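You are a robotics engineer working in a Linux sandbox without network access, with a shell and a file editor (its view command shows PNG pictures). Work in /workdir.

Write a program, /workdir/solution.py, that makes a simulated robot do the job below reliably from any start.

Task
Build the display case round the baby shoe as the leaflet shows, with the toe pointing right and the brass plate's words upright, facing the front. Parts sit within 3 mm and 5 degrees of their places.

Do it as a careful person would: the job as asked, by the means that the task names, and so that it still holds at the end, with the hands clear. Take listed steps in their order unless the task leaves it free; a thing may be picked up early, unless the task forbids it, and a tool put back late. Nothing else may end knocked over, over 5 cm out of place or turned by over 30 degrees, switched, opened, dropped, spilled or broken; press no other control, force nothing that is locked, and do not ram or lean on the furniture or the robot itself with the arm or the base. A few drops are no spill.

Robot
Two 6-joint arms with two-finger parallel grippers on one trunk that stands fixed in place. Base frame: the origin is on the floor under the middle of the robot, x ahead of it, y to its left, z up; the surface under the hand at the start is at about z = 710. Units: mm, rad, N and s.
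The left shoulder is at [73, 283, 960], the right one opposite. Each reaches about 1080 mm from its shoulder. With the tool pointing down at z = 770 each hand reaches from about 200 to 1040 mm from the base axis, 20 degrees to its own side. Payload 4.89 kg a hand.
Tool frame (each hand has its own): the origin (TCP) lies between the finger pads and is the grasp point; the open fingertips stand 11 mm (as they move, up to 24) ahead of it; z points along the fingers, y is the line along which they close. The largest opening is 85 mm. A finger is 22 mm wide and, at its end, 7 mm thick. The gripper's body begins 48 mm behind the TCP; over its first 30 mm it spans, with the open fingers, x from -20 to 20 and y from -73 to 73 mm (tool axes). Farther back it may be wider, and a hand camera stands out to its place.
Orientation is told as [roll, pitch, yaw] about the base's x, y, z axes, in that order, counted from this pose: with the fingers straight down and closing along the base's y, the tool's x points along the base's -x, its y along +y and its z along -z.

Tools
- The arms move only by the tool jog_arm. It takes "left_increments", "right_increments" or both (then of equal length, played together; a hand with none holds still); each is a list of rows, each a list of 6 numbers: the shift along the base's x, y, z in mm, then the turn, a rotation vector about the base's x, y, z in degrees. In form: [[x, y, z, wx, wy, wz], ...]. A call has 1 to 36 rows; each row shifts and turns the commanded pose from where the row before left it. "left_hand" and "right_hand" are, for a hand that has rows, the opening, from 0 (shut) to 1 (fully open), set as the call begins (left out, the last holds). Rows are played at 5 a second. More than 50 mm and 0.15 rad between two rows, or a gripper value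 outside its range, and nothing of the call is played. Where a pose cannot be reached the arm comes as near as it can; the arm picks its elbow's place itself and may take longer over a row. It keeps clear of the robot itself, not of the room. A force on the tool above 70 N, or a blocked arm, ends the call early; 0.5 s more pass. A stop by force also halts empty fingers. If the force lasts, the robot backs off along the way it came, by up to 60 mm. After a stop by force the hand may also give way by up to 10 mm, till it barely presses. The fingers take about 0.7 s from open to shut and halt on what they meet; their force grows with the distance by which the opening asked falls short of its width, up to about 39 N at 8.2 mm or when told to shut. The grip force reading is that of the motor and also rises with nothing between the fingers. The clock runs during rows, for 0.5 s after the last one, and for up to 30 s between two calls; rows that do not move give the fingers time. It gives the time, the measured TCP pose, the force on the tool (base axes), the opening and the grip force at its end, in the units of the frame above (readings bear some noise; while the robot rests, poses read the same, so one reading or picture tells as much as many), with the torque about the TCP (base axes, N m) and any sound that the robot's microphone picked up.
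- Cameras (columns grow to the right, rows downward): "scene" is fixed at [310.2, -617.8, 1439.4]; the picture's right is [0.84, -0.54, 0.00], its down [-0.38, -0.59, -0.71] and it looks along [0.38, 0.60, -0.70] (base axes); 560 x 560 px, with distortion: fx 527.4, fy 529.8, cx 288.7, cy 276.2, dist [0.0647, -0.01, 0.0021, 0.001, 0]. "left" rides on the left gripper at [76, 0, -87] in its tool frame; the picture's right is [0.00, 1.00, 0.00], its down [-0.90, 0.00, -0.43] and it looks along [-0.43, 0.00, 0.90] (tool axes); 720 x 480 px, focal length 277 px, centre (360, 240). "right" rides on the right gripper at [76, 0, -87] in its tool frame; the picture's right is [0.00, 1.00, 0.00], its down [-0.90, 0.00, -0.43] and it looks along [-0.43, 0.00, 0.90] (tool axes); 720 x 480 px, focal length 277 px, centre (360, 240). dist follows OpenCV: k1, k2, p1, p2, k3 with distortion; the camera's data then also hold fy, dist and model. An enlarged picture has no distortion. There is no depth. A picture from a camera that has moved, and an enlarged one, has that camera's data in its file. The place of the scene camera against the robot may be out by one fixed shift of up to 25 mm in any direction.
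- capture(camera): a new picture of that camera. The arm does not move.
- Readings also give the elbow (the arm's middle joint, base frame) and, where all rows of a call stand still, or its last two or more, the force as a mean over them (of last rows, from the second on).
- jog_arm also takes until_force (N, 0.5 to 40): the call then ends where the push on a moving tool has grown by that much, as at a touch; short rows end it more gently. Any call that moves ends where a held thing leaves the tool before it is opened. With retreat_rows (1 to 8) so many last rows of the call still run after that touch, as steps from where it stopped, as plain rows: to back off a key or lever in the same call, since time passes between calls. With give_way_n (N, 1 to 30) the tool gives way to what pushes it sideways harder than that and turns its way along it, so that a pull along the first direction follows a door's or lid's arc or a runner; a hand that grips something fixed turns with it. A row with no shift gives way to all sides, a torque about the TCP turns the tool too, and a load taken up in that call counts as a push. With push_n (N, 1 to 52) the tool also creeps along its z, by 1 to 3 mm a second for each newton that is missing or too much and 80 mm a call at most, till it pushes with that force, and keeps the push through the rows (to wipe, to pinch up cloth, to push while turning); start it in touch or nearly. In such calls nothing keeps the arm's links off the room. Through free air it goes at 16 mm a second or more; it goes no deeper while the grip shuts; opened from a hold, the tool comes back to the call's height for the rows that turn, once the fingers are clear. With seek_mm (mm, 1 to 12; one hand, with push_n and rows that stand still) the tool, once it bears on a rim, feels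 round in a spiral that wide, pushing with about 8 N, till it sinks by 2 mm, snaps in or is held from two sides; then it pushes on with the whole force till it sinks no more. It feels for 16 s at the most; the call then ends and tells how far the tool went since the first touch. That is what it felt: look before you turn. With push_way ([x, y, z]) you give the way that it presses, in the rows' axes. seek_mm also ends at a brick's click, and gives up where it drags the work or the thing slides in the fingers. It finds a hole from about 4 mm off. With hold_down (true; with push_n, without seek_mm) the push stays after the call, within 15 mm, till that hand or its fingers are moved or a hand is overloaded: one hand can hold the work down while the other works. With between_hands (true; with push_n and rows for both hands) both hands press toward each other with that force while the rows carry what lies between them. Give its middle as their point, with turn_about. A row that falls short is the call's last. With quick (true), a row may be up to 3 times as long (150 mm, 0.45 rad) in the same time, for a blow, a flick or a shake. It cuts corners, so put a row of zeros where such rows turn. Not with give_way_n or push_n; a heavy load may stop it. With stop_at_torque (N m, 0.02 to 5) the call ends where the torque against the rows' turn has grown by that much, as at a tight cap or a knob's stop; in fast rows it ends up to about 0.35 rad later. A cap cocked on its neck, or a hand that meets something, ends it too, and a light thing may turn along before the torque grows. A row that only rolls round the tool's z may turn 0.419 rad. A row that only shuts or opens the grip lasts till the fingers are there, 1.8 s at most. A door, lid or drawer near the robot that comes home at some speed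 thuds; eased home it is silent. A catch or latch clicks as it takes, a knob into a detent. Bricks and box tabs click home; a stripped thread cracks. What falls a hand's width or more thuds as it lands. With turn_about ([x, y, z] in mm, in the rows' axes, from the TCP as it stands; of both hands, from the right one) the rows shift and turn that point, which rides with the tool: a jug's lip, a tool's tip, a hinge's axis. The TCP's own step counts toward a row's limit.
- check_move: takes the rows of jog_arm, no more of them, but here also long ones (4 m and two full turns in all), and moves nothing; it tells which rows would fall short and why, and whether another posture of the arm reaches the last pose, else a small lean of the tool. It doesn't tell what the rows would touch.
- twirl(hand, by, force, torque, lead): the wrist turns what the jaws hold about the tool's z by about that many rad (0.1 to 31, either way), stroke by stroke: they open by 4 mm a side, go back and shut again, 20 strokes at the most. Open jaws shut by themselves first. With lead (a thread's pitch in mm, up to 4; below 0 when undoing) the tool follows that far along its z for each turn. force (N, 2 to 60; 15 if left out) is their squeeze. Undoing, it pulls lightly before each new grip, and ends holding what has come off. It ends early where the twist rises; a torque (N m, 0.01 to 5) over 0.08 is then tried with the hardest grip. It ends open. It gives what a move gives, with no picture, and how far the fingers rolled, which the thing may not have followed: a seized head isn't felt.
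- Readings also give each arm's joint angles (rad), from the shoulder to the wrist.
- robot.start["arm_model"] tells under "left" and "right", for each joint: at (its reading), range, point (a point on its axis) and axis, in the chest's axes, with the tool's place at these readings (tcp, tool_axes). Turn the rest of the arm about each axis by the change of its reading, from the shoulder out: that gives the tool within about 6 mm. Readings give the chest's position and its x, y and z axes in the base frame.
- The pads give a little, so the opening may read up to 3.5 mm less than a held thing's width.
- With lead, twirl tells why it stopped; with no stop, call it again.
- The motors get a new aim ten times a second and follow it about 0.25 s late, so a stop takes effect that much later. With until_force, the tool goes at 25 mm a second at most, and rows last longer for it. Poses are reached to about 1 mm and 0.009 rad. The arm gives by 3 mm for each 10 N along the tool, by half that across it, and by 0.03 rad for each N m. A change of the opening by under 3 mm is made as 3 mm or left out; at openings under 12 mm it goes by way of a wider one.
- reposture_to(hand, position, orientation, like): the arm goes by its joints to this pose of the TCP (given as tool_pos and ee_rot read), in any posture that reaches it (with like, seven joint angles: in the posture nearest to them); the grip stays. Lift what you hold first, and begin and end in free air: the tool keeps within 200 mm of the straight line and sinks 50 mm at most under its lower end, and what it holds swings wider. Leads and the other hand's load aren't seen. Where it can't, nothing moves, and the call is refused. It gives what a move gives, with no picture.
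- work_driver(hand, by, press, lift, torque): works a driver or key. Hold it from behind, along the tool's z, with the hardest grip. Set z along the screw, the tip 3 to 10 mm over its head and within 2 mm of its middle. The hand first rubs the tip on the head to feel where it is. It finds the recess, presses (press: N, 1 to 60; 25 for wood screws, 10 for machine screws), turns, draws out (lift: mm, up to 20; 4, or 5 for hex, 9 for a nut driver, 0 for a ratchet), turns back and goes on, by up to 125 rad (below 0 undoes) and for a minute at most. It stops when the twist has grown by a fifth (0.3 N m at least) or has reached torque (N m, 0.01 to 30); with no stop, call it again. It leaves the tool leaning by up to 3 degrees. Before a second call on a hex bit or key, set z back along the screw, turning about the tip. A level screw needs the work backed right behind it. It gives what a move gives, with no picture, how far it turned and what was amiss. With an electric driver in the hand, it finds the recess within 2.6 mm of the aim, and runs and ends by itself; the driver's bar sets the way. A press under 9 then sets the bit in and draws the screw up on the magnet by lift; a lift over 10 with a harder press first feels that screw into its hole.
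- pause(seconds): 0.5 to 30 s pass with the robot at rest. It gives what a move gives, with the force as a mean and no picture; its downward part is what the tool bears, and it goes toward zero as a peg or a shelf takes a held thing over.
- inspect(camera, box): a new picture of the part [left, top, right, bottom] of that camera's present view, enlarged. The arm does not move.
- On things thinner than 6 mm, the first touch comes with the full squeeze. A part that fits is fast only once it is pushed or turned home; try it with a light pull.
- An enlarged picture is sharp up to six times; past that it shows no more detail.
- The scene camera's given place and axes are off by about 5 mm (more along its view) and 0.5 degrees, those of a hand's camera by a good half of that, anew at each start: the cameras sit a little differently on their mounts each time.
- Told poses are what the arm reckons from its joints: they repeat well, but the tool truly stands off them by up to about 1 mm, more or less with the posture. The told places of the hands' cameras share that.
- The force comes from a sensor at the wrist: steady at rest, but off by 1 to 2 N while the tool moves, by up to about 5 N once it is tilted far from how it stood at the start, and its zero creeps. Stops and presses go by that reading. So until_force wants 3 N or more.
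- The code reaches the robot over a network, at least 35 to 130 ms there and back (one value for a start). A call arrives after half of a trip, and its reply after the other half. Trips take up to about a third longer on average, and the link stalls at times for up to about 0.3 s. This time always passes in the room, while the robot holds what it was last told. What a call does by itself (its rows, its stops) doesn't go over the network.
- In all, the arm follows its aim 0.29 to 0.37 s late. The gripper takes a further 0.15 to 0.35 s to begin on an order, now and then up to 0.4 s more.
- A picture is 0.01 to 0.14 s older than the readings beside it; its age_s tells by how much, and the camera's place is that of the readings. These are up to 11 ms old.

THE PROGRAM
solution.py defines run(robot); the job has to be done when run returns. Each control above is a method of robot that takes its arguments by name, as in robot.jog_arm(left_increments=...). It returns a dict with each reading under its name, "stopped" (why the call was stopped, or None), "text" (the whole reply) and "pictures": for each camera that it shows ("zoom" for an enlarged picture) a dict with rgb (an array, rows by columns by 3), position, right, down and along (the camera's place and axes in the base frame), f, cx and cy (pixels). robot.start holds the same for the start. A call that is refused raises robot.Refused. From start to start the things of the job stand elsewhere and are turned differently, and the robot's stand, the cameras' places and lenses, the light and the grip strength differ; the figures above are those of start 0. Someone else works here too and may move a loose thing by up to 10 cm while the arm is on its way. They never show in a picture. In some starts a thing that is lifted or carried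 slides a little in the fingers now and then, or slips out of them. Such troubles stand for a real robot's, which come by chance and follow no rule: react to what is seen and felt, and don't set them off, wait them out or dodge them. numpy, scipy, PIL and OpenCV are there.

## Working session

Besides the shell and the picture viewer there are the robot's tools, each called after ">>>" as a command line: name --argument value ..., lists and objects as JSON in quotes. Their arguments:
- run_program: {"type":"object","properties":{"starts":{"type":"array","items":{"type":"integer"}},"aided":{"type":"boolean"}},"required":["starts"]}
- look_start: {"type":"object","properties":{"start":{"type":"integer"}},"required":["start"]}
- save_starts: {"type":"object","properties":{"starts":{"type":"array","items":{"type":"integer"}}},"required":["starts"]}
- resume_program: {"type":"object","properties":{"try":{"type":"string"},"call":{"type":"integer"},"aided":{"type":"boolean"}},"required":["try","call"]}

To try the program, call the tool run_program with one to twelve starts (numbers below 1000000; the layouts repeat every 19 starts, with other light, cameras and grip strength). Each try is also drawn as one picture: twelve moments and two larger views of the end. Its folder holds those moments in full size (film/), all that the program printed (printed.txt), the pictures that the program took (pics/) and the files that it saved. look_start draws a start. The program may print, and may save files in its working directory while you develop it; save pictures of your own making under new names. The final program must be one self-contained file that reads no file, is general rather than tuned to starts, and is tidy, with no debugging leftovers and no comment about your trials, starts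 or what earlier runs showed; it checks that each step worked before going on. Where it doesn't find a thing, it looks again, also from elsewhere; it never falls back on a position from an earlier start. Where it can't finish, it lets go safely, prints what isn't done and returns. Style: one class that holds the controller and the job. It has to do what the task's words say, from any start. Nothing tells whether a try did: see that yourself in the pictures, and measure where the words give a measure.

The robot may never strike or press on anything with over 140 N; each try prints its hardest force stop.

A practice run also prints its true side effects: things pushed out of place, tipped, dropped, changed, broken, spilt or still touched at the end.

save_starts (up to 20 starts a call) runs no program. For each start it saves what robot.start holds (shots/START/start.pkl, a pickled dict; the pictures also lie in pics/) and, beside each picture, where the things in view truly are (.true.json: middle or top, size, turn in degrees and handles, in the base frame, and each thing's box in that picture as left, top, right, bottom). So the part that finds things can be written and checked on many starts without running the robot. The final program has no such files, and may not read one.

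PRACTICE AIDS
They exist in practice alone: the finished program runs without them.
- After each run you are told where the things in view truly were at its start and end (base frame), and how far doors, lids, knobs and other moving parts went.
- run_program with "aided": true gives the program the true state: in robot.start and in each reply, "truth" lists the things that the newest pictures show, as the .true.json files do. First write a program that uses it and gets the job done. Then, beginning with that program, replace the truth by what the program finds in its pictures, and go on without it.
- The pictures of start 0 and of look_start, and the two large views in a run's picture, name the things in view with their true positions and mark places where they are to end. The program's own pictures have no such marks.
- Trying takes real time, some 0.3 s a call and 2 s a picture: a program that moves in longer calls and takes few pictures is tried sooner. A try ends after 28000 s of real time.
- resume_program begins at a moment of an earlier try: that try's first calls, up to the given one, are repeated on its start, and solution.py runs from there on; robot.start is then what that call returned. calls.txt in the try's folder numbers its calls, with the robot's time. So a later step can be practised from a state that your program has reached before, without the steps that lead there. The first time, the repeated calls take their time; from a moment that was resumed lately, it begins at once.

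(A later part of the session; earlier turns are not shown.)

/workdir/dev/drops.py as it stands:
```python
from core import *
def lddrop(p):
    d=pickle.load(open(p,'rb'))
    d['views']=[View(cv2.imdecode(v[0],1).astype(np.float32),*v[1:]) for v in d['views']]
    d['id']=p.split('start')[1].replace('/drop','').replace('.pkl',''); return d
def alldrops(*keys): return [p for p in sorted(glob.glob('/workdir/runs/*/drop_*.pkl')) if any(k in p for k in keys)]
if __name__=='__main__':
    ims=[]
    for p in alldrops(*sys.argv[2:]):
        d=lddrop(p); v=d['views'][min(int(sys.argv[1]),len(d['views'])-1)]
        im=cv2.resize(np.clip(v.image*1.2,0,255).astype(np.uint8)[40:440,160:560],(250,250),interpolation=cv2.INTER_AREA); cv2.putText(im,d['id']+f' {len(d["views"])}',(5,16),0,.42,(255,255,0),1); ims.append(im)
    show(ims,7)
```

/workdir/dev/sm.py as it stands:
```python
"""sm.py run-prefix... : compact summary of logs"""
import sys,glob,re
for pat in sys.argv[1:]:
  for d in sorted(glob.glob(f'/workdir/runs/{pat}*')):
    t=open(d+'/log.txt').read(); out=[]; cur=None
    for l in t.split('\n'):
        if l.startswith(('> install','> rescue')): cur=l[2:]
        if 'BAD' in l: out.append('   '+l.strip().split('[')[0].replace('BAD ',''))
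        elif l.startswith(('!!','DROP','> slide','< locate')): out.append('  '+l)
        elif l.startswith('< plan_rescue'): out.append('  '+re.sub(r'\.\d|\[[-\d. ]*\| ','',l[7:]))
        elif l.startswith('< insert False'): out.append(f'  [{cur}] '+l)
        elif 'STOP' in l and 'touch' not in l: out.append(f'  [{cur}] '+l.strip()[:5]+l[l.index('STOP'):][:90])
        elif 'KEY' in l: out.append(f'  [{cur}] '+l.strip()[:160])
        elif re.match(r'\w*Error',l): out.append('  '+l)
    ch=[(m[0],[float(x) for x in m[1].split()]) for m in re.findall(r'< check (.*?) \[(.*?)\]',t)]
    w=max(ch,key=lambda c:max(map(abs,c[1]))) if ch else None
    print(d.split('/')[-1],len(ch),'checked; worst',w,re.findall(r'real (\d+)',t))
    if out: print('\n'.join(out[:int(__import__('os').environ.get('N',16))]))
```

>>> run_program --starts '[200,201,202,203,204,205,206,207,208,209,210,211]' --aided true

```text
start 200: the program ran to its end; ended at 1690 s after 888 calls; force stops 0; side effects: none; picture: runs/025_start200/film.png
truly, at the start (base frame, mm): stone plinth middle [777.0, -108.0, 727.0], turned -95.0 degrees; felt pad middle [639.0, 168.0, 727.0], turned -96.0 degrees; baby shoe middle [622.0, -269.0, 743.0], turned -89.0 degrees; corner post middle [721.0, 286.0, 768.0], turned -96.0 degrees; corner post middle [715.0, 226.0, 768.0], turned -96.0 degrees; corner post middle [709.0, 166.0, 768.0], turned -96.0 degrees; corner post middle [703.0, 107.0, 768.0], turned -96.0 degrees; back panel middle [878.0, 199.0, 767.0], turned -96.0 degrees; long pane middle [828.0, 204.0, 767.0], turned -96.0 degrees; short pane middle [783.0, 249.0, 767.0], turned -96.0 degrees; short pane middle [770.0, 130.0, 767.0], turned -96.0 degrees; case lid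 middle [774.0, -373.0, 741.0], turned -96.0 degrees; brass plate middle [573.0, -423.0, 734.0], turned -96.0 degrees; case lid board middle [695.0, -365.0, 722.0], turned -96.0 degrees; pane board middle [752.0, 192.0, 722.0], turned -96.0 degrees; right desk drawer middle [648.0, -250.0, 615.0], slid to 0.0 (shut 0.0, open 260.0)
truly, at the end (base frame, mm): stone plinth middle [755.0, -107.0, 727.0], turned -94.0 degrees; felt pad middle [763.0, -109.0, 743.0], turned -94.0 degrees; baby shoe middle [764.0, -107.0, 777.0], turned -95.0 degrees; corner post middle [720.0, -16.0, 784.0], turned -94.0 degrees; corner post middle [707.0, -192.0, 784.0], turned -92.0 degrees; corner post middle [820.0, -24.0, 784.0], turned -95.0 degrees; corner post middle [806.0, -199.0, 784.0], turned -95.0 degrees; back panel middle [813.0, -112.0, 783.0], turned -94.0 degrees; long pane middle [713.0, -105.0, 783.0], turned -95.0 degrees; short pane middle [770.0, -20.0, 783.0], turned -4.0 degrees; short pane middle [757.0, -195.0, 783.0], turned -4.0 degrees; case lid middle [764.0, -108.0, 846.0], turned -94.0 degrees; brass plate middle [686.0, -101.0, 750.0], turned -94.0 degrees; case lid board middle [695.0, -365.0, 722.0], turned -96.0 degrees
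truly, parts that move: right desk drawer slides from 0 (shut) to 260 (open) mm: 0 at the start, 0 to 0 on the way, 0 at the end; left desk drawer slides from 0 (shut) to 260 (open) mm: 0 at the start, 0 to 0 on the way, 0 at the end

start 201: the program ran to its end; ended at 1464 s after 772 calls; force stops 0; side effects: none; picture: runs/025_start201/film.png
truly, at the start (base frame, mm): stone plinth middle [783.0, 3.0, 727.0], turned -93.0 degrees; felt pad middle [662.0, 255.0, 727.0], turned -93.0 degrees; baby shoe middle [680.0, -196.0, 743.0], turned -65.0 degrees; corner post middle [738.0, 376.0, 768.0], turned -93.0 degrees; corner post middle [735.0, 316.0, 768.0], turned -93.0 degrees; corner post middle [732.0, 257.0, 768.0], turned -93.0 degrees; corner post middle [729.0, 197.0, 768.0], turned -93.0 degrees; back panel middle [899.0, 298.0, 767.0], turned -93.0 degrees; long pane middle [849.0, 300.0, 767.0], turned -93.0 degrees; short pane middle [801.0, 343.0, 767.0], turned -93.0 degrees; short pane middle [795.0, 223.0, 767.0], turned -93.0 degrees; case lid middle [810.0, -268.0, 741.0], turned -88.0 degrees; brass plate middle [617.0, -344.0, 734.0], turned -88.0 degrees; pane board middle [773.0, 284.0, 722.0], turned -93.0 degrees; case lid board middle [730.0, -271.0, 722.0], turned -88.0 degrees; left desk drawer middle [717.0, 337.0, 615.0], slid to 0.0 (shut 0.0, open 260.0)
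truly, at the end (base frame, mm): stone plinth middle [783.0, 3.0, 727.0], turned -93.0 degrees; felt pad middle [791.0, 3.0, 743.0], turned -93.0 degrees; baby shoe middle [792.0, 3.0, 777.0], turned -93.0 degrees; corner post middle [746.0, 94.0, 784.0], turned -95.0 degrees; corner post middle [737.0, -82.0, 784.0], turned -93.0 degrees; corner post middle [846.0, 88.0, 784.0], turned -93.0 degrees; corner post middle [837.0, -88.0, 784.0], turned -93.0 degrees; back panel middle [842.0, 0.0, 783.0], turned -93.0 degrees; long pane middle [741.0, 6.0, 783.0], turned -93.0 degrees; short pane middle [797.0, 91.0, 783.0], turned -3.0 degrees; short pane middle [787.0, -85.0, 783.0], turned -3.0 degrees; case lid middle [791.0, 3.0, 845.0], turned -93.0 degrees; brass plate middle [714.0, 7.0, 750.0], turned -93.0 degrees
truly, parts that move: left desk drawer slides from 0 (shut) to 260 (open) mm: 0 at the start, 0 to 0 on the way, 0 at the end; right desk drawer slides from 0 (shut) to 260 (open) mm: 0 at the start, 0 to 0 on the way, 0 at the end

start 202: the program ran to its end; ended at 12286 s after 5336 calls; force stops 0; side effects: none; picture: runs/025_start202/film.png
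truly, at the start (base frame, mm): stone plinth middle [891.0, -45.0, 727.0], turned -94.0 degrees; felt pad middle [775.0, 209.0, 727.0], turned -94.0 degrees; baby shoe middle [775.0, -228.0, 743.0], turned -21.0 degrees; corner post middle [854.0, 329.0, 768.0], turned -94.0 degrees; corner post middle [849.0, 269.0, 768.0], turned -94.0 degrees; corner post middle [845.0, 209.0, 768.0], turned -94.0 degrees; corner post middle [840.0, 149.0, 768.0], turned -94.0 degrees; back panel middle [1013.0, 247.0, 767.0], turned -94.0 degrees; long pane middle [963.0, 250.0, 767.0], turned -94.0 degrees; short pane middle [916.0, 294.0, 767.0], turned -94.0 degrees; short pane middle [907.0, 174.0, 767.0], turned -94.0 degrees; case lid middle [917.0, -309.0, 741.0], turned -92.0 degrees; brass plate middle [720.0, -374.0, 734.0], turned -92.0 degrees; case lid board middle [837.0, -307.0, 722.0], turned -92.0 degrees; right desk drawer middle [795.0, -209.0, 615.0], slid to 0.0 (shut 0.0, open 260.0); pane board middle [887.0, 236.0, 722.0], turned -94.0 degrees
truly, at the end (base frame, mm): stone plinth middle [809.0, -40.0, 727.0], turned -94.0 degrees; felt pad middle [817.0, -40.0, 743.0], turned -95.0 degrees; baby shoe middle [818.0, -42.0, 777.0], turned -96.0 degrees; corner post middle [774.0, 51.0, 784.0], turned -94.0 degrees; corner post middle [761.0, -124.0, 784.0], turned -94.0 degrees; corner post middle [874.0, 44.0, 784.0], turned -94.0 degrees; corner post middle [860.0, -132.0, 784.0], turned -94.0 degrees; back panel middle [938.0, 255.0, 767.0], turned -93.0 degrees; long pane middle [885.0, 213.0, 741.0], turned -93.0 degrees; short pane middle [840.0, 299.0, 767.0], turned -93.0 degrees; short pane middle [833.0, 180.0, 767.0], turned -93.0 degrees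; case lid middle [917.0, -309.0, 741.0], turned -92.0 degrees; brass plate middle [739.0, -34.0, 750.0], turned -94.0 degrees
truly, parts that move: right desk drawer slides from 0 (shut) to 260 (open) mm: 0 at the start, 0 to 0 on the way, 0 at the end; left desk drawer slides from 0 (shut) to 260 (open) mm: 0 at the start, 0 to 0 on the way, 0 at the end
Not fitted: long pane, back panel, right pane, left pane, lid. Last trouble: the left arm was stopped on its way.

start 203: the program ran to its end; ended at 1539 s after 781 calls; force stops 0; side effects: none; picture: runs/025_start203/film.png
truly, at the start (base frame, mm): stone plinth middle [832.0, -152.0, 727.0], turned -92.0 degrees; felt pad middle [706.0, 98.0, 727.0], turned -92.0 degrees; baby shoe middle [718.0, -377.0, 743.0], turned 115.0 degrees; corner post middle [781.0, 221.0, 768.0], turned -92.0 degrees; corner post middle [779.0, 161.0, 768.0], turned -92.0 degrees; corner post middle [777.0, 101.0, 768.0], turned -92.0 degrees; corner post middle [774.0, 41.0, 768.0], turned -92.0 degrees; back panel middle [943.0, 144.0, 767.0], turned -92.0 degrees; long pane middle [893.0, 146.0, 767.0], turned -92.0 degrees; short pane middle [845.0, 188.0, 767.0], turned -92.0 degrees; short pane middle [840.0, 68.0, 767.0], turned -92.0 degrees; case lid middle [859.0, -421.0, 741.0], turned -90.0 degrees; brass plate middle [664.0, -492.0, 734.0], turned -90.0 degrees; case lid board middle [779.0, -422.0, 722.0], turned -90.0 degrees; right desk drawer middle [742.0, -318.0, 615.0], slid to 0.0 (shut 0.0, open 260.0)
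truly, at the end (base frame, mm): stone plinth middle [712.0, -147.0, 727.0], turned -92.0 degrees; felt pad middle [720.0, -148.0, 743.0], turned -92.0 degrees; baby shoe middle [721.0, -148.0, 777.0], turned -93.0 degrees; corner post middle [674.0, -58.0, 784.0], turned -92.0 degrees; corner post middle [667.0, -234.0, 784.0], turned -93.0 degrees; corner post middle [774.0, -62.0, 784.0], turned -92.0 degrees; corner post middle [767.0, -238.0, 784.0], turned -92.0 degrees; back panel middle [770.0, -150.0, 783.0], turned -92.0 degrees; long pane middle [671.0, -146.0, 783.0], turned -93.0 degrees; short pane middle [724.0, -60.0, 783.0], turned -2.0 degrees; short pane middle [717.0, -236.0, 783.0], turned -2.0 degrees; case lid middle [721.0, -148.0, 845.0], turned -92.0 degrees; brass plate middle [643.0, -144.0, 750.0], turned -92.0 degrees
truly, parts that move: right desk drawer slides from 0 (shut) to 260 (open) mm: 0 at the start, 0 to 0 on the way, 0 at the end; left desk drawer slides from 0 (shut) to 260 (open) mm: 0 at the start, 0 to 0 on the way, 0 at the end

start 204: the program ran to its end; ended at 2769 s after 1457 calls; force stops 0; side effects: none; picture: runs/025_start204/film.png
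truly, at the start (base frame, mm): stone plinth middle [785.0, 45.0, 727.0], turned -96.0 degrees; felt pad middle [610.0, 301.0, 727.0], turned -88.0 degrees; baby shoe middle [676.0, -177.0, 743.0], turned 117.0 degrees; corner post middle [675.0, 429.0, 768.0], turned -88.0 degrees; corner post middle [677.0, 369.0, 768.0], turned -88.0 degrees; corner post middle [679.0, 309.0, 768.0], turned -88.0 degrees; corner post middle [681.0, 249.0, 768.0], turned -88.0 degrees; back panel middle [843.0, 364.0, 767.0], turned -88.0 degrees; long pane middle [793.0, 363.0, 767.0], turned -88.0 degrees; short pane middle [741.0, 401.0, 767.0], turned -88.0 degrees; short pane middle [745.0, 281.0, 767.0], turned -88.0 degrees; case lid middle [818.0, -217.0, 741.0], turned -88.0 degrees; brass plate middle [625.0, -293.0, 734.0], turned -88.0 degrees; pane board middle [718.0, 340.0, 722.0], turned -88.0 degrees; black tin lid middle [778.0, 524.0, 727.0], turned -96.0 degrees; case lid board middle [738.0, -220.0, 722.0], turned -88.0 degrees
truly, at the end (base frame, mm): stone plinth middle [785.0, 45.0, 727.0], turned -96.0 degrees; felt pad middle [793.0, 43.0, 743.0], turned -96.0 degrees; baby shoe middle [792.0, 44.0, 777.0], turned -97.0 degrees; corner post middle [753.0, 136.0, 784.0], turned -96.0 degrees; corner post middle [734.0, -38.0, 784.0], turned -96.0 degrees; corner post middle [852.0, 125.0, 784.0], turned -96.0 degrees; corner post middle [832.0, -49.0, 784.0], turned -96.0 degrees; back panel middle [842.0, 38.0, 783.0], turned -96.0 degrees; long pane middle [743.0, 49.0, 783.0], turned -96.0 degrees; short pane middle [803.0, 131.0, 783.0], turned 174.0 degrees; short pane middle [783.0, -44.0, 783.0], turned 174.0 degrees; case lid middle [793.0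, 44.0, 846.0], turned -96.0 degrees; brass plate middle [716.0, 52.0, 750.0], turned -96.0 degrees; black tin lid middle [778.0, 524.0, 727.0], turned -96.0 degrees
truly, parts that move: right desk drawer slides from 0 (shut) to 260 (open) mm: 0 at the start, 0 to 0 on the way, 0 at the end; left desk drawer slides from 0 (shut) to 260 (open) mm: 0 at the start, 0 to 0 on the way, 0 at the end

start 205: the program ran to its end; ended at 1371 s after 742 calls; force stops 0; side effects: none; picture: runs/025_start205/film.png
truly, at the start (base frame, mm): stone plinth middle [726.0, -130.0, 727.0], turned -97.0 degrees; felt pad middle [594.0, 144.0, 727.0], turned -95.0 degrees; baby shoe middle [572.0, -318.0, 743.0], turned 6.0 degrees; corner post middle [674.0, 262.0, 768.0], turned -95.0 degrees; corner post middle [669.0, 202.0, 768.0], turned -95.0 degrees; corner post middle [664.0, 143.0, 768.0], turned -95.0 degrees; corner post middle [659.0, 83.0, 768.0], turned -95.0 degrees; back panel middle [832.0, 178.0, 767.0], turned -95.0 degrees; long pane middle [783.0, 183.0, 767.0], turned -95.0 degrees; short pane middle [736.0, 227.0, 767.0], turned -95.0 degrees; short pane middle [726.0, 107.0, 767.0], turned -95.0 degrees; case lid middle [719.0, -393.0, 741.0], turned -90.0 degrees; brass plate middle [525.0, -464.0, 734.0], turned -90.0 degrees; case lid board middle [639.0, -394.0, 722.0], turned -90.0 degrees; pane board middle [706.0, 169.0, 722.0], turned -95.0 degrees; black tin lid middle [800.0, 347.0, 727.0], turned -109.0 degrees
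truly, at the end (base frame, mm): stone plinth middle [726.0, -130.0, 727.0], turned -97.0 degrees; felt pad middle [734.0, -131.0, 743.0], turned 83.0 degrees; baby shoe middle [735.0, -132.0, 777.0], turned -97.0 degrees; corner post middle [695.0, -38.0, 784.0], turned -97.0 degrees; corner post middle [674.0, -213.0, 784.0], turned -97.0 degrees; corner post middle [794.0, -50.0, 784.0], turned -97.0 degrees; corner post middle [773.0, -224.0, 784.0], turned -97.0 degrees; back panel middle [783.0, -137.0, 783.0], turned -97.0 degrees; long pane middle [685.0, -126.0, 783.0], turned -97.0 degrees; short pane middle [745.0, -44.0, 783.0], turned -7.0 degrees; short pane middle [724.0, -219.0, 783.0], turned -6.0 degrees; case lid middle [734.0, -130.0, 846.0], turned -97.0 degrees; brass plate middle [656.0, -122.0, 750.0], turned -97.0 degrees; case lid board middle [639.0, -394.0, 722.0], turned -90.0 degrees
truly, parts that move: right desk drawer slides from 0 (shut) to 260 (open) mm: 0 at the start, 0 to 0 on the way, 0 at the end; left desk drawer slides from 0 (shut) to 260 (open) mm: 0 at the start, 0 to 0 on the way, 0 at the end

start 206: the program ran to its end; ended at 1646 s after 858 calls; force stops 0; side effects: none; picture: runs/025_start206/film.png
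truly, at the start (base frame, mm): stone plinth middle [786.0, -151.0, 727.0], turned -98.0 degrees; felt pad middle [677.0, 114.0, 727.0], turned -97.0 degrees; baby shoe middle [645.0, -355.0, 743.0], turned -77.0 degrees; corner post middle [761.0, 230.0, 768.0], turned -97.0 degrees; corner post middle [754.0, 170.0, 768.0], turned -97.0 degrees; corner post middle [747.0, 111.0, 768.0], turned -97.0 degrees; corner post middle [740.0, 51.0, 768.0], turned -97.0 degrees; back panel middle [917.0, 141.0, 767.0], turned -97.0 degrees; long pane middle [867.0, 147.0, 767.0], turned -97.0 degrees; short pane middle [822.0, 192.0, 767.0], turned -97.0 degrees; short pane middle [808.0, 73.0, 767.0], turned -97.0 degrees; case lid middle [789.0, -430.0, 741.0], turned -92.0 degrees; brass plate middle [591.0, -493.0, 734.0], turned -92.0 degrees; pane board middle [791.0, 136.0, 722.0], turned -97.0 degrees; left desk drawer middle [738.0, 192.0, 615.0], slid to 0.0 (shut 0.0, open 260.0); black tin lid middle [910.0, 300.0, 727.0], turned -103.0 degrees
truly, at the end (base frame, mm): stone plinth middle [732.0, -151.0, 727.0], turned -103.0 degrees; felt pad middle [740.0, -153.0, 743.0], turned -103.0 degrees; baby shoe middle [740.0, -153.0, 777.0], turned -103.0 degrees; corner post middle [711.0, -56.0, 784.0], turned -105.0 degrees; corner post middle [672.0, -227.0, 784.0], turned -104.0 degrees; corner post middle [809.0, -79.0, 784.0], turned -103.0 degrees; corner post middle [769.0, -250.0, 784.0], turned -103.0 degrees; back panel middle [789.0, -165.0, 783.0], turned -103.0 degrees; long pane middle [691.0, -142.0, 783.0], turned -103.0 degrees; short pane middle [761.0, -68.0, 783.0], turned -13.0 degrees; short pane middle [720.0, -239.0, 783.0], turned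 -14.0 degrees; case lid middle [741.0, -153.0, 846.0], turned -103.0 degrees; brass plate middle [664.0, -135.0, 750.0], turned -103.0 degrees; case lid board middle [709.0, -427.0, 722.0], turned -92.0 degrees
truly, parts that move: left desk drawer slides from 0 (shut) to 260 (open) mm: 0 at the start, 0 to 0 on the way, 0 at the end; right desk drawer slides from 0 (shut) to 260 (open) mm: 0 at the start, 0 to 0 on the way, 0 at the end

start 207: the program ran to its end; ended at 4395 s after 1781 calls; force stops 0; side effects: none; picture: runs/025_start207/film.png
truly, at the start (base frame, mm): stone plinth middle [742.0, -76.0, 727.0], turned -92.0 degrees; felt pad middle [606.0, 181.0, 727.0], turned -92.0 degrees; baby shoe middle [618.0, -260.0, 743.0], turned -166.0 degrees; corner post middle [680.0, 304.0, 768.0], turned -92.0 degrees; corner post middle [678.0, 244.0, 768.0], turned -92.0 degrees; corner post middle [676.0, 184.0, 768.0], turned -92.0 degrees; corner post middle [674.0, 124.0, 768.0], turned -92.0 degrees; back panel middle [843.0, 228.0, 767.0], turned -92.0 degrees; long pane middle [793.0, 230.0, 767.0], turned -92.0 degrees; short pane middle [744.0, 271.0, 767.0], turned -92.0 degrees; short pane middle [740.0, 151.0, 767.0], turned -92.0 degrees; case lid middle [768.0, -352.0, 741.0], turned -88.0 degrees; brass plate middle [575.0, -430.0, 734.0], turned -88.0 degrees; case lid board middle [688.0, -355.0, 722.0], turned -88.0 degrees; pane board middle [717.0, 212.0, 722.0], turned -92.0 degrees; black tin lid middle [820.0, 401.0, 727.0], turned -84.0 degrees
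truly, at the end (base frame, mm): stone plinth middle [742.0, -76.0, 727.0], turned -92.0 degrees; felt pad middle [750.0, -77.0, 743.0], turned -92.0 degrees; baby shoe middle [751.0, -76.0, 777.0], turned -92.0 degrees; corner post middle [703.0, 13.0, 784.0], turned -92.0 degrees; corner post middle [697.0, -162.0, 784.0], turned -92.0 degrees; corner post middle [803.0, 11.0, 784.0], turned -92.0 degrees; corner post middle [797.0, -166.0, 784.0], turned -91.0 degrees; back panel middle [784.0, 231.0, 744.0], turned -91.0 degrees; long pane middle [785.0, 253.0, 741.0], turned -91.0 degrees; short pane middle [736.0, 274.0, 767.0], turned -91.0 degrees; short pane middle [733.0, 154.0, 767.0], turned -91.0 degrees; case lid middle [768.0, -352.0, 741.0], turned -88.0 degrees; brass plate middle [672.0, -74.0, 750.0], turned -91.0 degrees; case lid board middle [688.0, -355.0, 722.0], turned -88.0 degrees
truly, parts that move: right desk drawer slides from 0 (shut) to 260 (open) mm: 0 at the start, 0 to 0 on the way, 0 at the end; left desk drawer slides from 0 (shut) to 260 (open) mm: 0 at the start, 0 to 0 on the way, 0 at the end
Not fitted: long pane, back panel, right pane, left pane, lid. Last trouble: the back panel is nowhere to be seen.

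start 208: the program ran to its end; ended at 1663 s after 876 calls; force stops 0; side effects: none; picture: runs/025_start208/film.png
truly, at the start (base frame, mm): stone plinth middle [803.0, -14.0, 727.0], turned -86.0 degrees; felt pad middle [659.0, 251.0, 727.0], turned -92.0 degrees; baby shoe middle [667.0, -233.0, 743.0], turned 165.0 degrees; corner post middle [734.0, 374.0, 768.0], turned -92.0 degrees; corner post middle [731.0, 314.0, 768.0], turned -92.0 degrees; corner post middle [729.0, 254.0, 768.0], turned -92.0 degrees; corner post middle [727.0, 194.0, 768.0], turned -92.0 degrees; back panel middle [896.0, 298.0, 767.0], turned -92.0 degrees; long pane middle [846.0, 300.0, 767.0], turned -92.0 degrees; short pane middle [797.0, 342.0, 767.0], turned -92.0 degrees; short pane middle [793.0, 222.0, 767.0], turned -92.0 degrees; case lid middle [816.0, -288.0, 741.0], turned -95.0 degrees; brass plate middle [615.0, -341.0, 734.0], turned -95.0 degrees; pane board middle [770.0, 283.0, 722.0], turned -92.0 degrees; case lid board middle [736.0, -281.0, 722.0], turned -95.0 degrees; left desk drawer middle [714.0, 335.0, 615.0], slid to 0.0 (shut 0.0, open 260.0)
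truly, at the end (base frame, mm): stone plinth middle [803.0, -14.0, 727.0], turned -86.0 degrees; felt pad middle [811.0, -14.0, 743.0], turned -86.0 degrees; baby shoe middle [811.0, -13.0, 777.0], turned -87.0 degrees; corner post middle [755.0, 71.0, 784.0], turned 4.0 degrees; corner post middle [767.0, -105.0, 784.0], turned -86.0 degrees; corner post middle [855.0, 78.0, 784.0], turned -86.0 degrees; corner post middle [867.0, -97.0, 784.0], turned -86.0 degrees; back panel middle [860.0, -10.0, 783.0], turned -86.0 degrees; long pane middle [761.0, -17.0, 783.0], turned -86.0 degrees; short pane middle [805.0, 74.0, 783.0], turned 4.0 degrees; short pane middle [817.0, -101.0, 783.0], turned 4.0 degrees; case lid middle [811.0, -13.0, 845.0], turned -86.0 degrees; brass plate middle [733.0, -18.0, 750.0], turned -86.0 degrees
truly, parts that move: left desk drawer slides from 0 (shut) to 260 (open) mm: 0 at the start, 0 to 0 on the way, 0 at the end; right desk drawer slides from 0 (shut) to 260 (open) mm: 0 at the start, 0 to 0 on the way, 0 at the end

start 209: the program ran to its end; ended at 1318 s after 702 calls; force stops 0; side effects: none; picture: runs/025_start209/film.png
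truly, at the start (base frame, mm): stone plinth middle [769.0, 0.0, 727.0], turned -89.0 degrees; felt pad middle [586.0, 251.0, 727.0], turned -89.0 degrees; baby shoe middle [595.0, -200.0, 743.0], turned 103.0 degrees; corner post middle [654.0, 377.0, 768.0], turned -89.0 degrees; corner post middle [655.0, 317.0, 768.0], turned -89.0 degrees; corner post middle [656.0, 257.0, 768.0], turned -89.0 degrees; corner post middle [657.0, 197.0, 768.0], turned -89.0 degrees; back panel middle [820.0, 309.0, 767.0], turned -89.0 degrees; long pane middle [770.0, 309.0, 767.0], turned -89.0 degrees; short pane middle [719.0, 348.0, 767.0], turned -89.0 degrees; short pane middle [721.0, 228.0, 767.0], turned -89.0 degrees; case lid middle [762.0, -262.0, 741.0], turned -80.0 degrees; brass plate middle [581.0, -363.0, 734.0], turned -80.0 degrees; case lid board middle [683.0, -275.0, 722.0], turned -80.0 degrees; pane board middle [695.0, 287.0, 722.0], turned -89.0 degrees; black tin lid middle [782.0, 476.0, 727.0], turned -100.0 degrees
truly, at the end (base frame, mm): stone plinth middle [769.0, 0.0, 727.0], turned -89.0 degrees; felt pad middle [778.0, 0.0, 743.0], turned -89.0 degrees; baby shoe middle [778.0, 0.0, 777.0], turned -90.0 degrees; corner post middle [727.0, 87.0, 784.0], turned -89.0 degrees; corner post middle [729.0, -89.0, 784.0], turned -89.0 degrees; corner post middle [826.0, 88.0, 784.0], turned -89.0 degrees; corner post middle [829.0, -88.0, 784.0], turned 91.0 degrees; back panel middle [828.0, 0.0, 783.0], turned -89.0 degrees; long pane middle [728.0, -1.0, 783.0], turned -89.0 degrees; short pane middle [777.0, 88.0, 783.0], turned 1.0 degrees; short pane middle [779.0, -88.0, 783.0], turned 1.0 degrees; case lid middle [778.0, 0.0, 845.0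], turned -89.0 degrees; brass plate middle [699.0, -1.0, 750.0], turned -89.0 degrees; bar of soap middle [745.0, 618.0, 734.0], turned -95.0 degrees; soap dish middle [745.0, 618.0, 722.0], turned -95.0 degrees
truly, parts that move: right desk drawer slides from 0 (shut) to 260 (open) mm: 0 at the start, 0 to 0 on the way, 0 at the end; left desk drawer slides from 0 (shut) to 260 (open) mm: 0 at the start, 0 to 0 on the way, 0 at the end

start 210: the program ran to its end; ended at 1583 s after 818 calls; force stops 0; side effects: none; picture: runs/025_start210/film.png
truly, at the start (base frame, mm): stone plinth middle [906.0, 45.0, 727.0], turned -94.0 degrees; felt pad middle [717.0, 284.0, 727.0], turned -84.0 degrees; baby shoe middle [789.0, -157.0, 743.0], turned 26.0 degrees; corner post middle [774.0, 416.0, 768.0], turned -84.0 degrees; corner post middle [780.0, 356.0, 768.0], turned -84.0 degrees; corner post middle [786.0, 297.0, 768.0], turned -84.0 degrees; corner post middle [793.0, 237.0, 768.0], turned -84.0 degrees; back panel middle [945.0, 364.0, 767.0], turned -84.0 degrees; long pane middle [896.0, 359.0, 767.0], turned -84.0 degrees; short pane middle [842.0, 393.0, 767.0], turned -84.0 degrees; short pane middle [854.0, 274.0, 767.0], turned -84.0 degrees; case lid middle [940.0, -225.0, 741.0], turned -85.0 degrees; brass plate middle [752.0, -311.0, 734.0], turned -85.0 degrees; case lid board middle [861.0, -232.0, 722.0], turned -85.0 degrees; pane board middle [823.0, 331.0, 722.0], turned -84.0 degrees; left desk drawer middle [760.0, 374.0, 615.0], slid to 0.0 (shut 0.0, open 260.0)
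truly, at the end (base frame, mm): stone plinth middle [805.0, 52.0, 727.0], turned -94.0 degrees; felt pad middle [813.0, 51.0, 743.0], turned 86.0 degrees; baby shoe middle [813.0, 50.0, 777.0], turned -93.0 degrees; corner post middle [769.0, 142.0, 784.0], turned -94.0 degrees; corner post middle [757.0, -33.0, 784.0], turned -94.0 degrees; corner post middle [869.0, 135.0, 784.0], turned -94.0 degrees; corner post middle [857.0, -40.0, 784.0], turned -94.0 degrees; back panel middle [863.0, 48.0, 783.0], turned -94.0 degrees; long pane middle [763.0, 55.0, 783.0], turned -94.0 degrees; short pane middle [819.0, 139.0, 783.0], turned -4.0 degrees; short pane middle [807.0, -37.0, 783.0], turned -3.0 degrees; case lid middle [813.0, 51.0, 845.0], turned -94.0 degrees; brass plate middle [735.0, 57.0, 750.0], turned -94.0 degrees
truly, parts that move: left desk drawer slides from 0 (shut) to 260 (open) mm: 0 at the start, 0 to 0 on the way, 0 at the end; right desk drawer slides from 0 (shut) to 260 (open) mm: 0 at the start, 0 to 0 on the way, 0 at the end

start 211: the program ran to its end; ended at 1145 s after 633 calls; force stops 0; side effects: none; picture: runs/025_start211/film.png
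truly, at the start (base frame, mm): stone plinth middle [747.0, -111.0, 727.0], turned -97.0 degrees; felt pad middle [573.0, 152.0, 727.0], turned -89.0 degrees; baby shoe middle [639.0, -362.0, 743.0], turned -67.0 degrees; corner post middle [641.0, 277.0, 768.0], turned -89.0 degrees; corner post middle [642.0, 217.0, 768.0], turned -89.0 degrees; corner post middle [643.0, 157.0, 768.0], turned -89.0 degrees; corner post middle [643.0, 97.0, 768.0], turned -89.0 degrees; back panel middle [807.0, 209.0, 767.0], turned -89.0 degrees; long pane middle [757.0, 209.0, 767.0], turned -89.0 degrees; short pane middle [707.0, 248.0, 767.0], turned -89.0 degrees; short pane middle [708.0, 128.0, 767.0], turned -89.0 degrees; case lid middle [769.0, -371.0, 741.0], turned -89.0 degrees; brass plate middle [575.0, -443.0, 734.0], turned -89.0 degrees; pane board middle [682.0, 188.0, 722.0], turned -89.0 degrees; black tin lid middle [781.0, 402.0, 727.0], turned -93.0 degrees; black polish tin middle [781.0, 402.0, 719.0], turned -93.0 degrees
truly, at the end (base frame, mm): stone plinth middle [747.0, -111.0, 727.0], turned -97.0 degrees; felt pad middle [755.0, -112.0, 743.0], turned -97.0 degrees; baby shoe middle [754.0, -112.0, 777.0], turned -97.0 degrees; corner post middle [716.0, -19.0, 784.0], turned -98.0 degrees; corner post middle [694.0, -193.0, 784.0], turned -97.0 degrees; corner post middle [815.0, -31.0, 784.0], turned -8.0 degrees; corner post middle [794.0, -206.0, 784.0], turned -97.0 degrees; back panel middle [804.0, -118.0, 783.0], turned -97.0 degrees; long pane middle [705.0, -106.0, 783.0], turned -97.0 degrees; short pane middle [766.0, -25.0, 783.0], turned -7.0 degrees; short pane middle [744.0, -200.0, 783.0], turned -7.0 degrees; case lid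 middle [755.0, -112.0, 846.0], turned -97.0 degrees; brass plate middle [678.0, -102.0, 750.0], turned -97.0 degrees; case lid board middle [689.0, -372.0, 722.0], turned -89.0 degrees; bar of soap middle [775.0, 529.0, 734.0], turned -82.0 degrees
truly, parts that move: right desk drawer slides from 0 (shut) to 260 (open) mm: 0 at the start, 0 to 0 on the way, 0 at the end; left desk drawer slides from 0 (shut) to 260 (open) mm: 0 at the start, 0 to 0 on the way, 0 at the end
```

```bash
cd /workdir/dev; N=26 python sm.py 025_start202 025_start207 025_start204 | cut -c1-170
```

```text
025_start202 7 checked; worst ('baby shoe', [0.66, -1.35, -0.04, -0.05, -0.03, -1.66]) ['23924']
  [install baby shoe c117] c125 STOP row 4 (right hand): the held thing left the tool
  DROP baby shoe row 13 of 16 [816.4 -39.4 771.9 | y-4.6 t0.2]
  !! c128 the way of the baby shoe was cut short
  < locate True [765.6 -260.0 718.4 | y118.2 t0.4] fitted=False
  [install baby shoe c192] c200 STOP row 4 (right hand): the held thing left the tool
  > slide_board left c329
  DROP long pane row 3 of 26 [874.1 224.0 751.2 | y-4.5 t4.3]
  !! c354 the way of the long pane was cut short
  < locate True [844.5 216.4 722.6 | y177.4 t69.2] fitted=False
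  rescue NONE
  rescue left cost 4 rank 1 skew 0 hand y-90 t45] -> y-94 t45] part y-4 t90]
  < locate True [838.1 248.8 762.0 | y-4.7 t89.9] fitted=False
  rescue NONE
  rescue left cost 4 rank 1 skew 0 hand y-94 t45] -> y-94 t44] part y-4 t0]
  < locate True [841.3 300.2 717.3 | y-4.3 t5.8] fitted=False
  rescue NONE
  rescue left cost 4 rank 1 skew 0 hand y-88 t45] -> y-94 t45] part y-4 t90]
  < locate True [838.2 249.2 761.7 | y-4.4 t89.9] fitted=False
  rescue NONE
  rescue left cost 4 rank 1 skew 0 hand y-94 t45] -> y-94 t44] part y-4 t0]
  < locate True [842.1 299.4 717.1 | y-4.7 t0.1] fitted=False
  rescue NONE
  rescue left cost 4 rank 1 skew 0 hand y-94 t44] -> y-94 t45] part y-4 t90]
  < locate True [841.0 248.5 761.7 | y175.8 t89.8] fitted=False
  rescue NONE
  rescue left cost 4 rank 1 skew 0 hand y-97 t45] -> y-94 t44] part y-4 t0]
025_start207 7 checked; worst ('baby shoe', [1.19, 0.62, 0.12, 0.04, -0.0, -0.37]) ['8988']
  DROP felt pad row 13 of 28 [673.9 59.5 838.4 | y-2.2 t0.1]
  !! c60 the way of the felt pad was cut short
  < locate True [606.6 57.8 713.9 | y171.0 t4.1] fitted=False
  DROP back right post row 10 of 26 [718.6 21.6 803.9 | y-2.1 t0.2]
  !! c219 the way of the back right post was cut short
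  < locate True [719.8 82.1 719.0 | y-92.4 t89.9] fitted=False
  rescue left cost 3 rank 2 skew 0 hand y-2 t0] -> y-106 t0] part y99 t90]
  < locate True [626.8 208.1 727.4 | y12.5 t90.1] fitted=False
  rescue left cost 3 rank 1 skew 0 hand y-106 t45] -> y-27 t44] part y-28 t0]
  < locate True [612.5 -312.1 718.2 | y-28.2 t0.0] fitted=False
  DROP long pane row 7 of 25 [768.2 148.6 783.6 | y-2.0 t0.1]
  !! c477 the way of the long pane was cut short
  < locate True [752.3 147.9 720.9 | y-176.1 t64.3] fitted=False
  rescue left cost 8 rank 7 skew 36 hand y-45 t38] -> y-91 t44] part y-1 t0]
  < locate True [840.9 231.1 718.4 | y-1.4 t3.8] fitted=False
  rescue left cost 4 rank 2 skew 0 hand y-92 t15] -> y-91 t14] part y-1 t0]
  < locate False  fitted=False
  < locate True [832.8 228.6 728.9 | y178.5 t70.5] fitted=False
  rescue NONE
  rescue NONE
  rescue left cost 4 rank 1 skew 0 hand y-86 t45] -> y-92 t45] part y-1 t90]
  !! c742 the back panel is not between the jaws
  < locate False  fitted=False
  < locate False  fitted=False
  < locate False  fitted=False
  < locate False  fitted=False
025_start204 16 checked; worst ('baby shoe', [-1.22, 0.22, 0.11, 0.0, 0.0, -0.56]) ['6532']
  [install felt pad c49] c58 tSTOP row 7 (left hand): the held thing left the tool
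  !! c58 the way of the felt pad was cut short
  < locate True [611.0 300.9 716.1 | y-178.0 t0.4] fitted=False
  DROP baby shoe row 1 of 25 [675.5 -176.4 736.4 | y-153.2 t0.2]
  !! c176 the way of the baby shoe was cut short
  < locate True [678.4 -167.8 718.0 | y-147.0 t0.4] fitted=False
   #80 baby shoe s=0.04 n=95 p=0.05 
  !! c236 the baby shoe is not where it should be
  < locate True [656.3 -234.8 717.8 | y-137.0 t0.5] fitted=False
  [install back left post c351] < insert False [-0.59  0.19  7.35]
  DROP back panel row 13 of 26 [842.1 230.2 853.2 | y-1.3 t0.5]
  !! c492 the way of the back panel was cut short
  < locate True [842.7 222.3 726.5 | y-2.2 t6.0] fitted=False
  DROP left pane row 16 of 24 [790.8 191.3 819.8 | y65.9 t0.1]
  !! c623 the way of the left pane was cut short
  < locate True [829.6 201.0 711.2 | y-116.6 t54.1] fitted=False
  rescue left cost 6 rank 4 skew 24 hand y-66 t45] -> y-87 t44] part y2 t0]
  !! c682 the left pane has something in the fingers' way
  < locate True [840.7 208.6 720.4 | y-90.9 t70.4] fitted=False
   #201 back right post s=0.41 n=212 p=0.56 
   #202 back left post s=0.62 n=210 p=0.67 
   #206 back panel s=0.46 n=233 p=0.71 
  < locate True [831.7 -48.7 734.8 | y83.7 t6.7] fitted=False
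  < locate True [851.9 125.6 735.1 | y-96.3 t7.1] fitted=False
  < locate True [842.7 41.2 733.9 | y-6.5 t7.0] fitted=False
  rescue right cost 5 rank 2 skew 0 hand y-6 t45] -> y93 t45] part y-176 t0]
```

```bash
cd /workdir/runs; for d in 025_start2{00,01,03,05,06,08,09,10,11}; do echo $d; grep -E '^(!!|DROP)' $d/log.txt | grep -v 'was cut short' | sed 's/ row.*//' | tr '\n' ';' | cut -c1-700; echo; done
```

```text
025_start200
DROP brass plate;DROP baby shoe;DROP back panel;

025_start201
DROP baby shoe;DROP front left post;DROP left pane;

025_start203
DROP brass plate;DROP back right post;DROP long pane;

025_start205
!! c54 the felt pad is not where it should be;DROP felt pad;DROP long pane;DROP right pane;

025_start206
!! c81 the plinth is not where it should be;DROP felt pad;DROP front right post;DROP right pane;!! c782 the plinth is not where it should be;

025_start208
DROP baby shoe;DROP back panel;DROP right pane;

025_start209
!! c54 the felt pad is not where it should be;DROP baby shoe;DROP back right post;DROP back panel;

025_start210
DROP felt pad;DROP brass plate;DROP long pane;

025_start211
DROP felt pad;DROP baby shoe;DROP back left post;
```

```bash
cd /workdir/dev; cat core.py; cat t_rescue.py | head -60; grep -n 'round #' ../runs/025_start202/log.txt | head; ls ../runs/025_start202/state*.pkl | sed 's/.*state//' | sort -n | head -24 | tr '\n' ' '; grep -n 'round #' ../runs/025_start207/log.txt | head -24 | tr '\n' ' '; du -sh ../runs; nproc
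```

```text
import glob,sys
sys.path.insert(0,'/workdir/dev')
from util import load, Image, pickle, json
for _f in sorted(glob.glob('/workdir/src/[0-3]*.py')): exec(compile(open(_f).read(),_f,'exec'))
def mkview(pic,X=np.eye(4),screens=()):
    T=np.eye(4); T[:3,:3]=Rotation.from_matrix(np.stack([pic['right'],pic['down'],pic['along']],1)).as_matrix(); T[:3,3]=pic['position']
    return View(cv2.GaussianBlur(pic['rgb'].astype(np.float32),(0,0),0.7),T@X,pic['f'],np.array([pic['cx'],pic['cy']])-0.5,list(screens))
def draw(view,items,scale=2,gain=1.3):
    im=cv2.resize(np.clip(view.image*gain,0,255).astype(np.uint8),None,fx=scale,fy=scale,interpolation=cv2.INTER_CUBIC)
    for it in items:
        shape,pose=it[:2]; others=it[2] if len(it)>2 else ()
        s=visible(view,shape,pose,others); px,_=project(view,apply(pose,shape.points[s]))
        for u,v in (px+0.5)*scale-0.5: cv2.circle(im,(int(round(u*8)),int(round(v*8))),9,(0,255,255),-1,cv2.LINE_AA,3)
    return im
def show(ims,cols,out='/workdir/dev/a.png'):
    h=max(i.shape[0] for i in ims); w=max(i.shape[1] for i in ims)
    M=np.zeros((h*((len(ims)+cols-1)//cols),w*cols,3),np.uint8)
    for k,i in enumerate(ims): M[k//cols*h:k//cols*h+i.shape[0],k%cols*w:k%cols*w+i.shape[1]]=i
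    Image.fromarray(M).save(out)
def fitdims(build,dims,free,views,poses,sig,iters=6,gate=(3,2.5,2,1.5,1.2,1.2)):
    """joint refinement of dimensions and per-view poses"""
    dims=dict(dims); poses=list(poses)
    for g in gate:
        shape=build(**dims); A=[];b=[]
        n=len(free)+6*len(views)
        for k,(v,T) in enumerate(zip(views,poses)):
            seen=visible(v,shape,T); reach=int(2*g)+2
            st,J=edge_profiles(v,shape,T,seen,reach)
            l,m,r=st[:,:-2],st[:,1:-1],st[:,2:]
            off=(np.arange(1,4*reach)+np.clip(.5*(l-r)/np.minimum(l-2*m+r,-1e-9),-.5,.5))/2-reach
            me=((m>=l)&(m>r))*m**2/(m**2+.08**2)*np.exp(-.5*(off/g)**2)
            be=np.arange(len(me)),me.argmax(1); w=me[be]; miss=off[be]
            px=project(v,apply(T,shape.points[seen]))[0]; al=project(v,apply(T,shape.points[seen]+.5*shape.ways[seen]))[0]-px; al/=np.linalg.norm(al,axis=1,keepdims=True); ac=al[:,::-1]*[-1,1]
            row=np.zeros((len(w),n))
            for j,f in enumerate(free):
                d=dict(dims); d[f]+=1e-6; s2=build(**d)
                if len(s2.points)!=len(shape.points): d[f]-=2e-6; s2=build(**d); sg=-1
                else: sg=1
                row[:,j]=sg*((project(v,apply(T,s2.points[seen]))[0]-px)*ac).sum(1)/1e-6
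            row[:,len(free)+6*k:len(free)+6*k+6]=J
            A.append(row*w[:,None]); b.append(miss*w)
        A=np.vstack(A); b=np.concatenate(b)
        N=A.T@A+np.diag(np.r_[[0.3]*len(free),np.tile(1/np.maximum(sig,1e-6)**2,len(views))])
        x=np.linalg.solve(N,A.T@b)
        for j,f in enumerate(free): dims[f]+=x[j]
        poses=[T@nudge(x[len(free)+6*k:len(free)+6*k+6]) for k,T in enumerate(poses)]
    sd=np.sqrt(np.diag(inv(N)))
    print(' '.join(f'{f}={dims[f]:.2f}({sd[j]*.5:.2f})' for j,f in enumerate(free)))
    return dims,poses
def ldview(path):
    pose,f,c,sc=pickle.load(open(path+'.pkl','rb'))
    return View(np.array(Image.open(path+'.png').convert('RGB')).astype(np.float32),pose,f,c,sc)
def truths(i):
    from kin import truth
    D={}
    for j in (i%19,i%19+19):
        for k,v in truth(j).items():
            if len(v)>len(D.get(k,[])): D[k]=[frame([*t['centre'][:2],t['foot_top_z'][0]],t['yaw']+90) for t in v if 'foot_top_z' in t]
    if 'pane board' not in D: D['pane board']=[D['back panel'][0]@frame([-125,-20,-8])]
    return D
RUNS={1:'/workdir/runs/008_start1',3:'/workdir/runs/009_start3',6:'/workdir/runs/009_start6',8:'/workdir/runs/009_start8',12:'/workdir/runs/009_start12'}
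np.set_printoptions(suppress=True,linewidth=200,precision=2)
from t_plan import *
from drops import lddrop, alldrops
def scene(p):
    d=pickle.load(open(p,'rb')); d['id']=p.split('start')[1].replace('/drop','').replace('.pkl','')
    b=setup(int(d['id'].split('_')[0])); fits,R_=pickle.load(open('fits/'+d['id']+'.pkl','rb'))
    for t in b.things:
        n={'left board':'pane board'}.get(t.name,t.name)
        if n in d['things']: t.pose=d['things'][n]
        elif t.place is not None: t.lost=True
    part=next(t for t in b.parts if t.name==d['name']); k=max(range(len(fits)),key=lambda k:(R_[k][3]<5,R_[k][0]))
    part.pose=fits[k].pose; part.lost=False
    return b,part,d,R_[k]
def one(p):
    b,part,d,r=scene(p); t=time.time(); c=corners_of(part.pose,part.kind.bounds)
    s=f"{d['id']:22s} c{d['call']} {c.mean(0)[:2].round()} z{c[:,2].min():.0f}-{c[:,2].max():.0f} t{tilt_of(part.pose):.0f}"+(' WRONG' if r[3]>5 else '')
    for n in range(4):
        if direct(b,part,-1): s+=' -> fit'; break
        pl=b.plan_rescue(part); tier=pl and round(tilt_of(pl.end))
        if not pl: s+=' -> STUCK'; break
        a=pl.start@pl.grip.approach; e=pl.end@pl.grip.pose
        s+=f" -> T{tier} {pl.hand[0]} y{yaw_of(a):.0f} t{tilt_of(a):.0f} r{pl.grip.rank:.1f} sk{tilt_of(inv(pl.grip.pose)@pl.grip.approach):.0f}{'S' if pl.grip.shallow else ''} y{yaw_of(e):.0f} t{tilt_of(e):.0f}"
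        part.pose=pl.end
    return s+' %.0fs'%(time.time()-t)
if __name__=='__main__':
    import multiprocessing as mp
    with mp.Pool(2) as pool:
        for r in pool.imap(one,alldrops(*sys.argv[1:])): print(r,flush=True)
130:  round #46 6 views c156
136:  round #47 6 views c169
331:  round #101 6 views c372
337:  round #102 6 views c385
387:  round #118 6 views c442
395:  round #119 6 views c455
425:  round #120 6 views c490
434:  round #121 6 views c503
460:  round #122 6 views c533
469:  round #123 6 views c546
0.pkl 5.pkl 24.pkl 49.pkl 61.pkl 89.pkl 117.pkl 128.pkl 143.pkl 169.pkl 174.pkl 186.pkl 192.pkl 224.pkl 253.pkl 276.pkl 301.pkl 329.pkl 343.pkl 354.pkl 359.pkl 385.pkl 390.pkl 398.pkl 58:  round #30 6 views c78 68:  round #31 6 views c91 202:  round #72 6 views c238 212:  round #73 6 views c252 256:  round #89 6 views c305 263:  round #90 6 views c318 287:  round #91 6 views c350 298:  round #92 6 views c363 428:  round #119 6 views c495 434:  round #120 6 views c508 510:  round #136 6 views c599 517:  round #137 6 views c612 573:  round #138 6 views c680 581:  round #139 6 views c693 586:  round #140 6 views c706 593:  round #141 6 views c719 596:  round #142 6 views c732 620:  round #143 6 views c755 626:  round #144 6 views c768 631:  round #145 6 views c781 639:  round #146 6 views c794 648:  round #147 6 views c807 657:  round #148 6 views c820 664:  round #149 6 views c833 7.4G	../runs
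2
```

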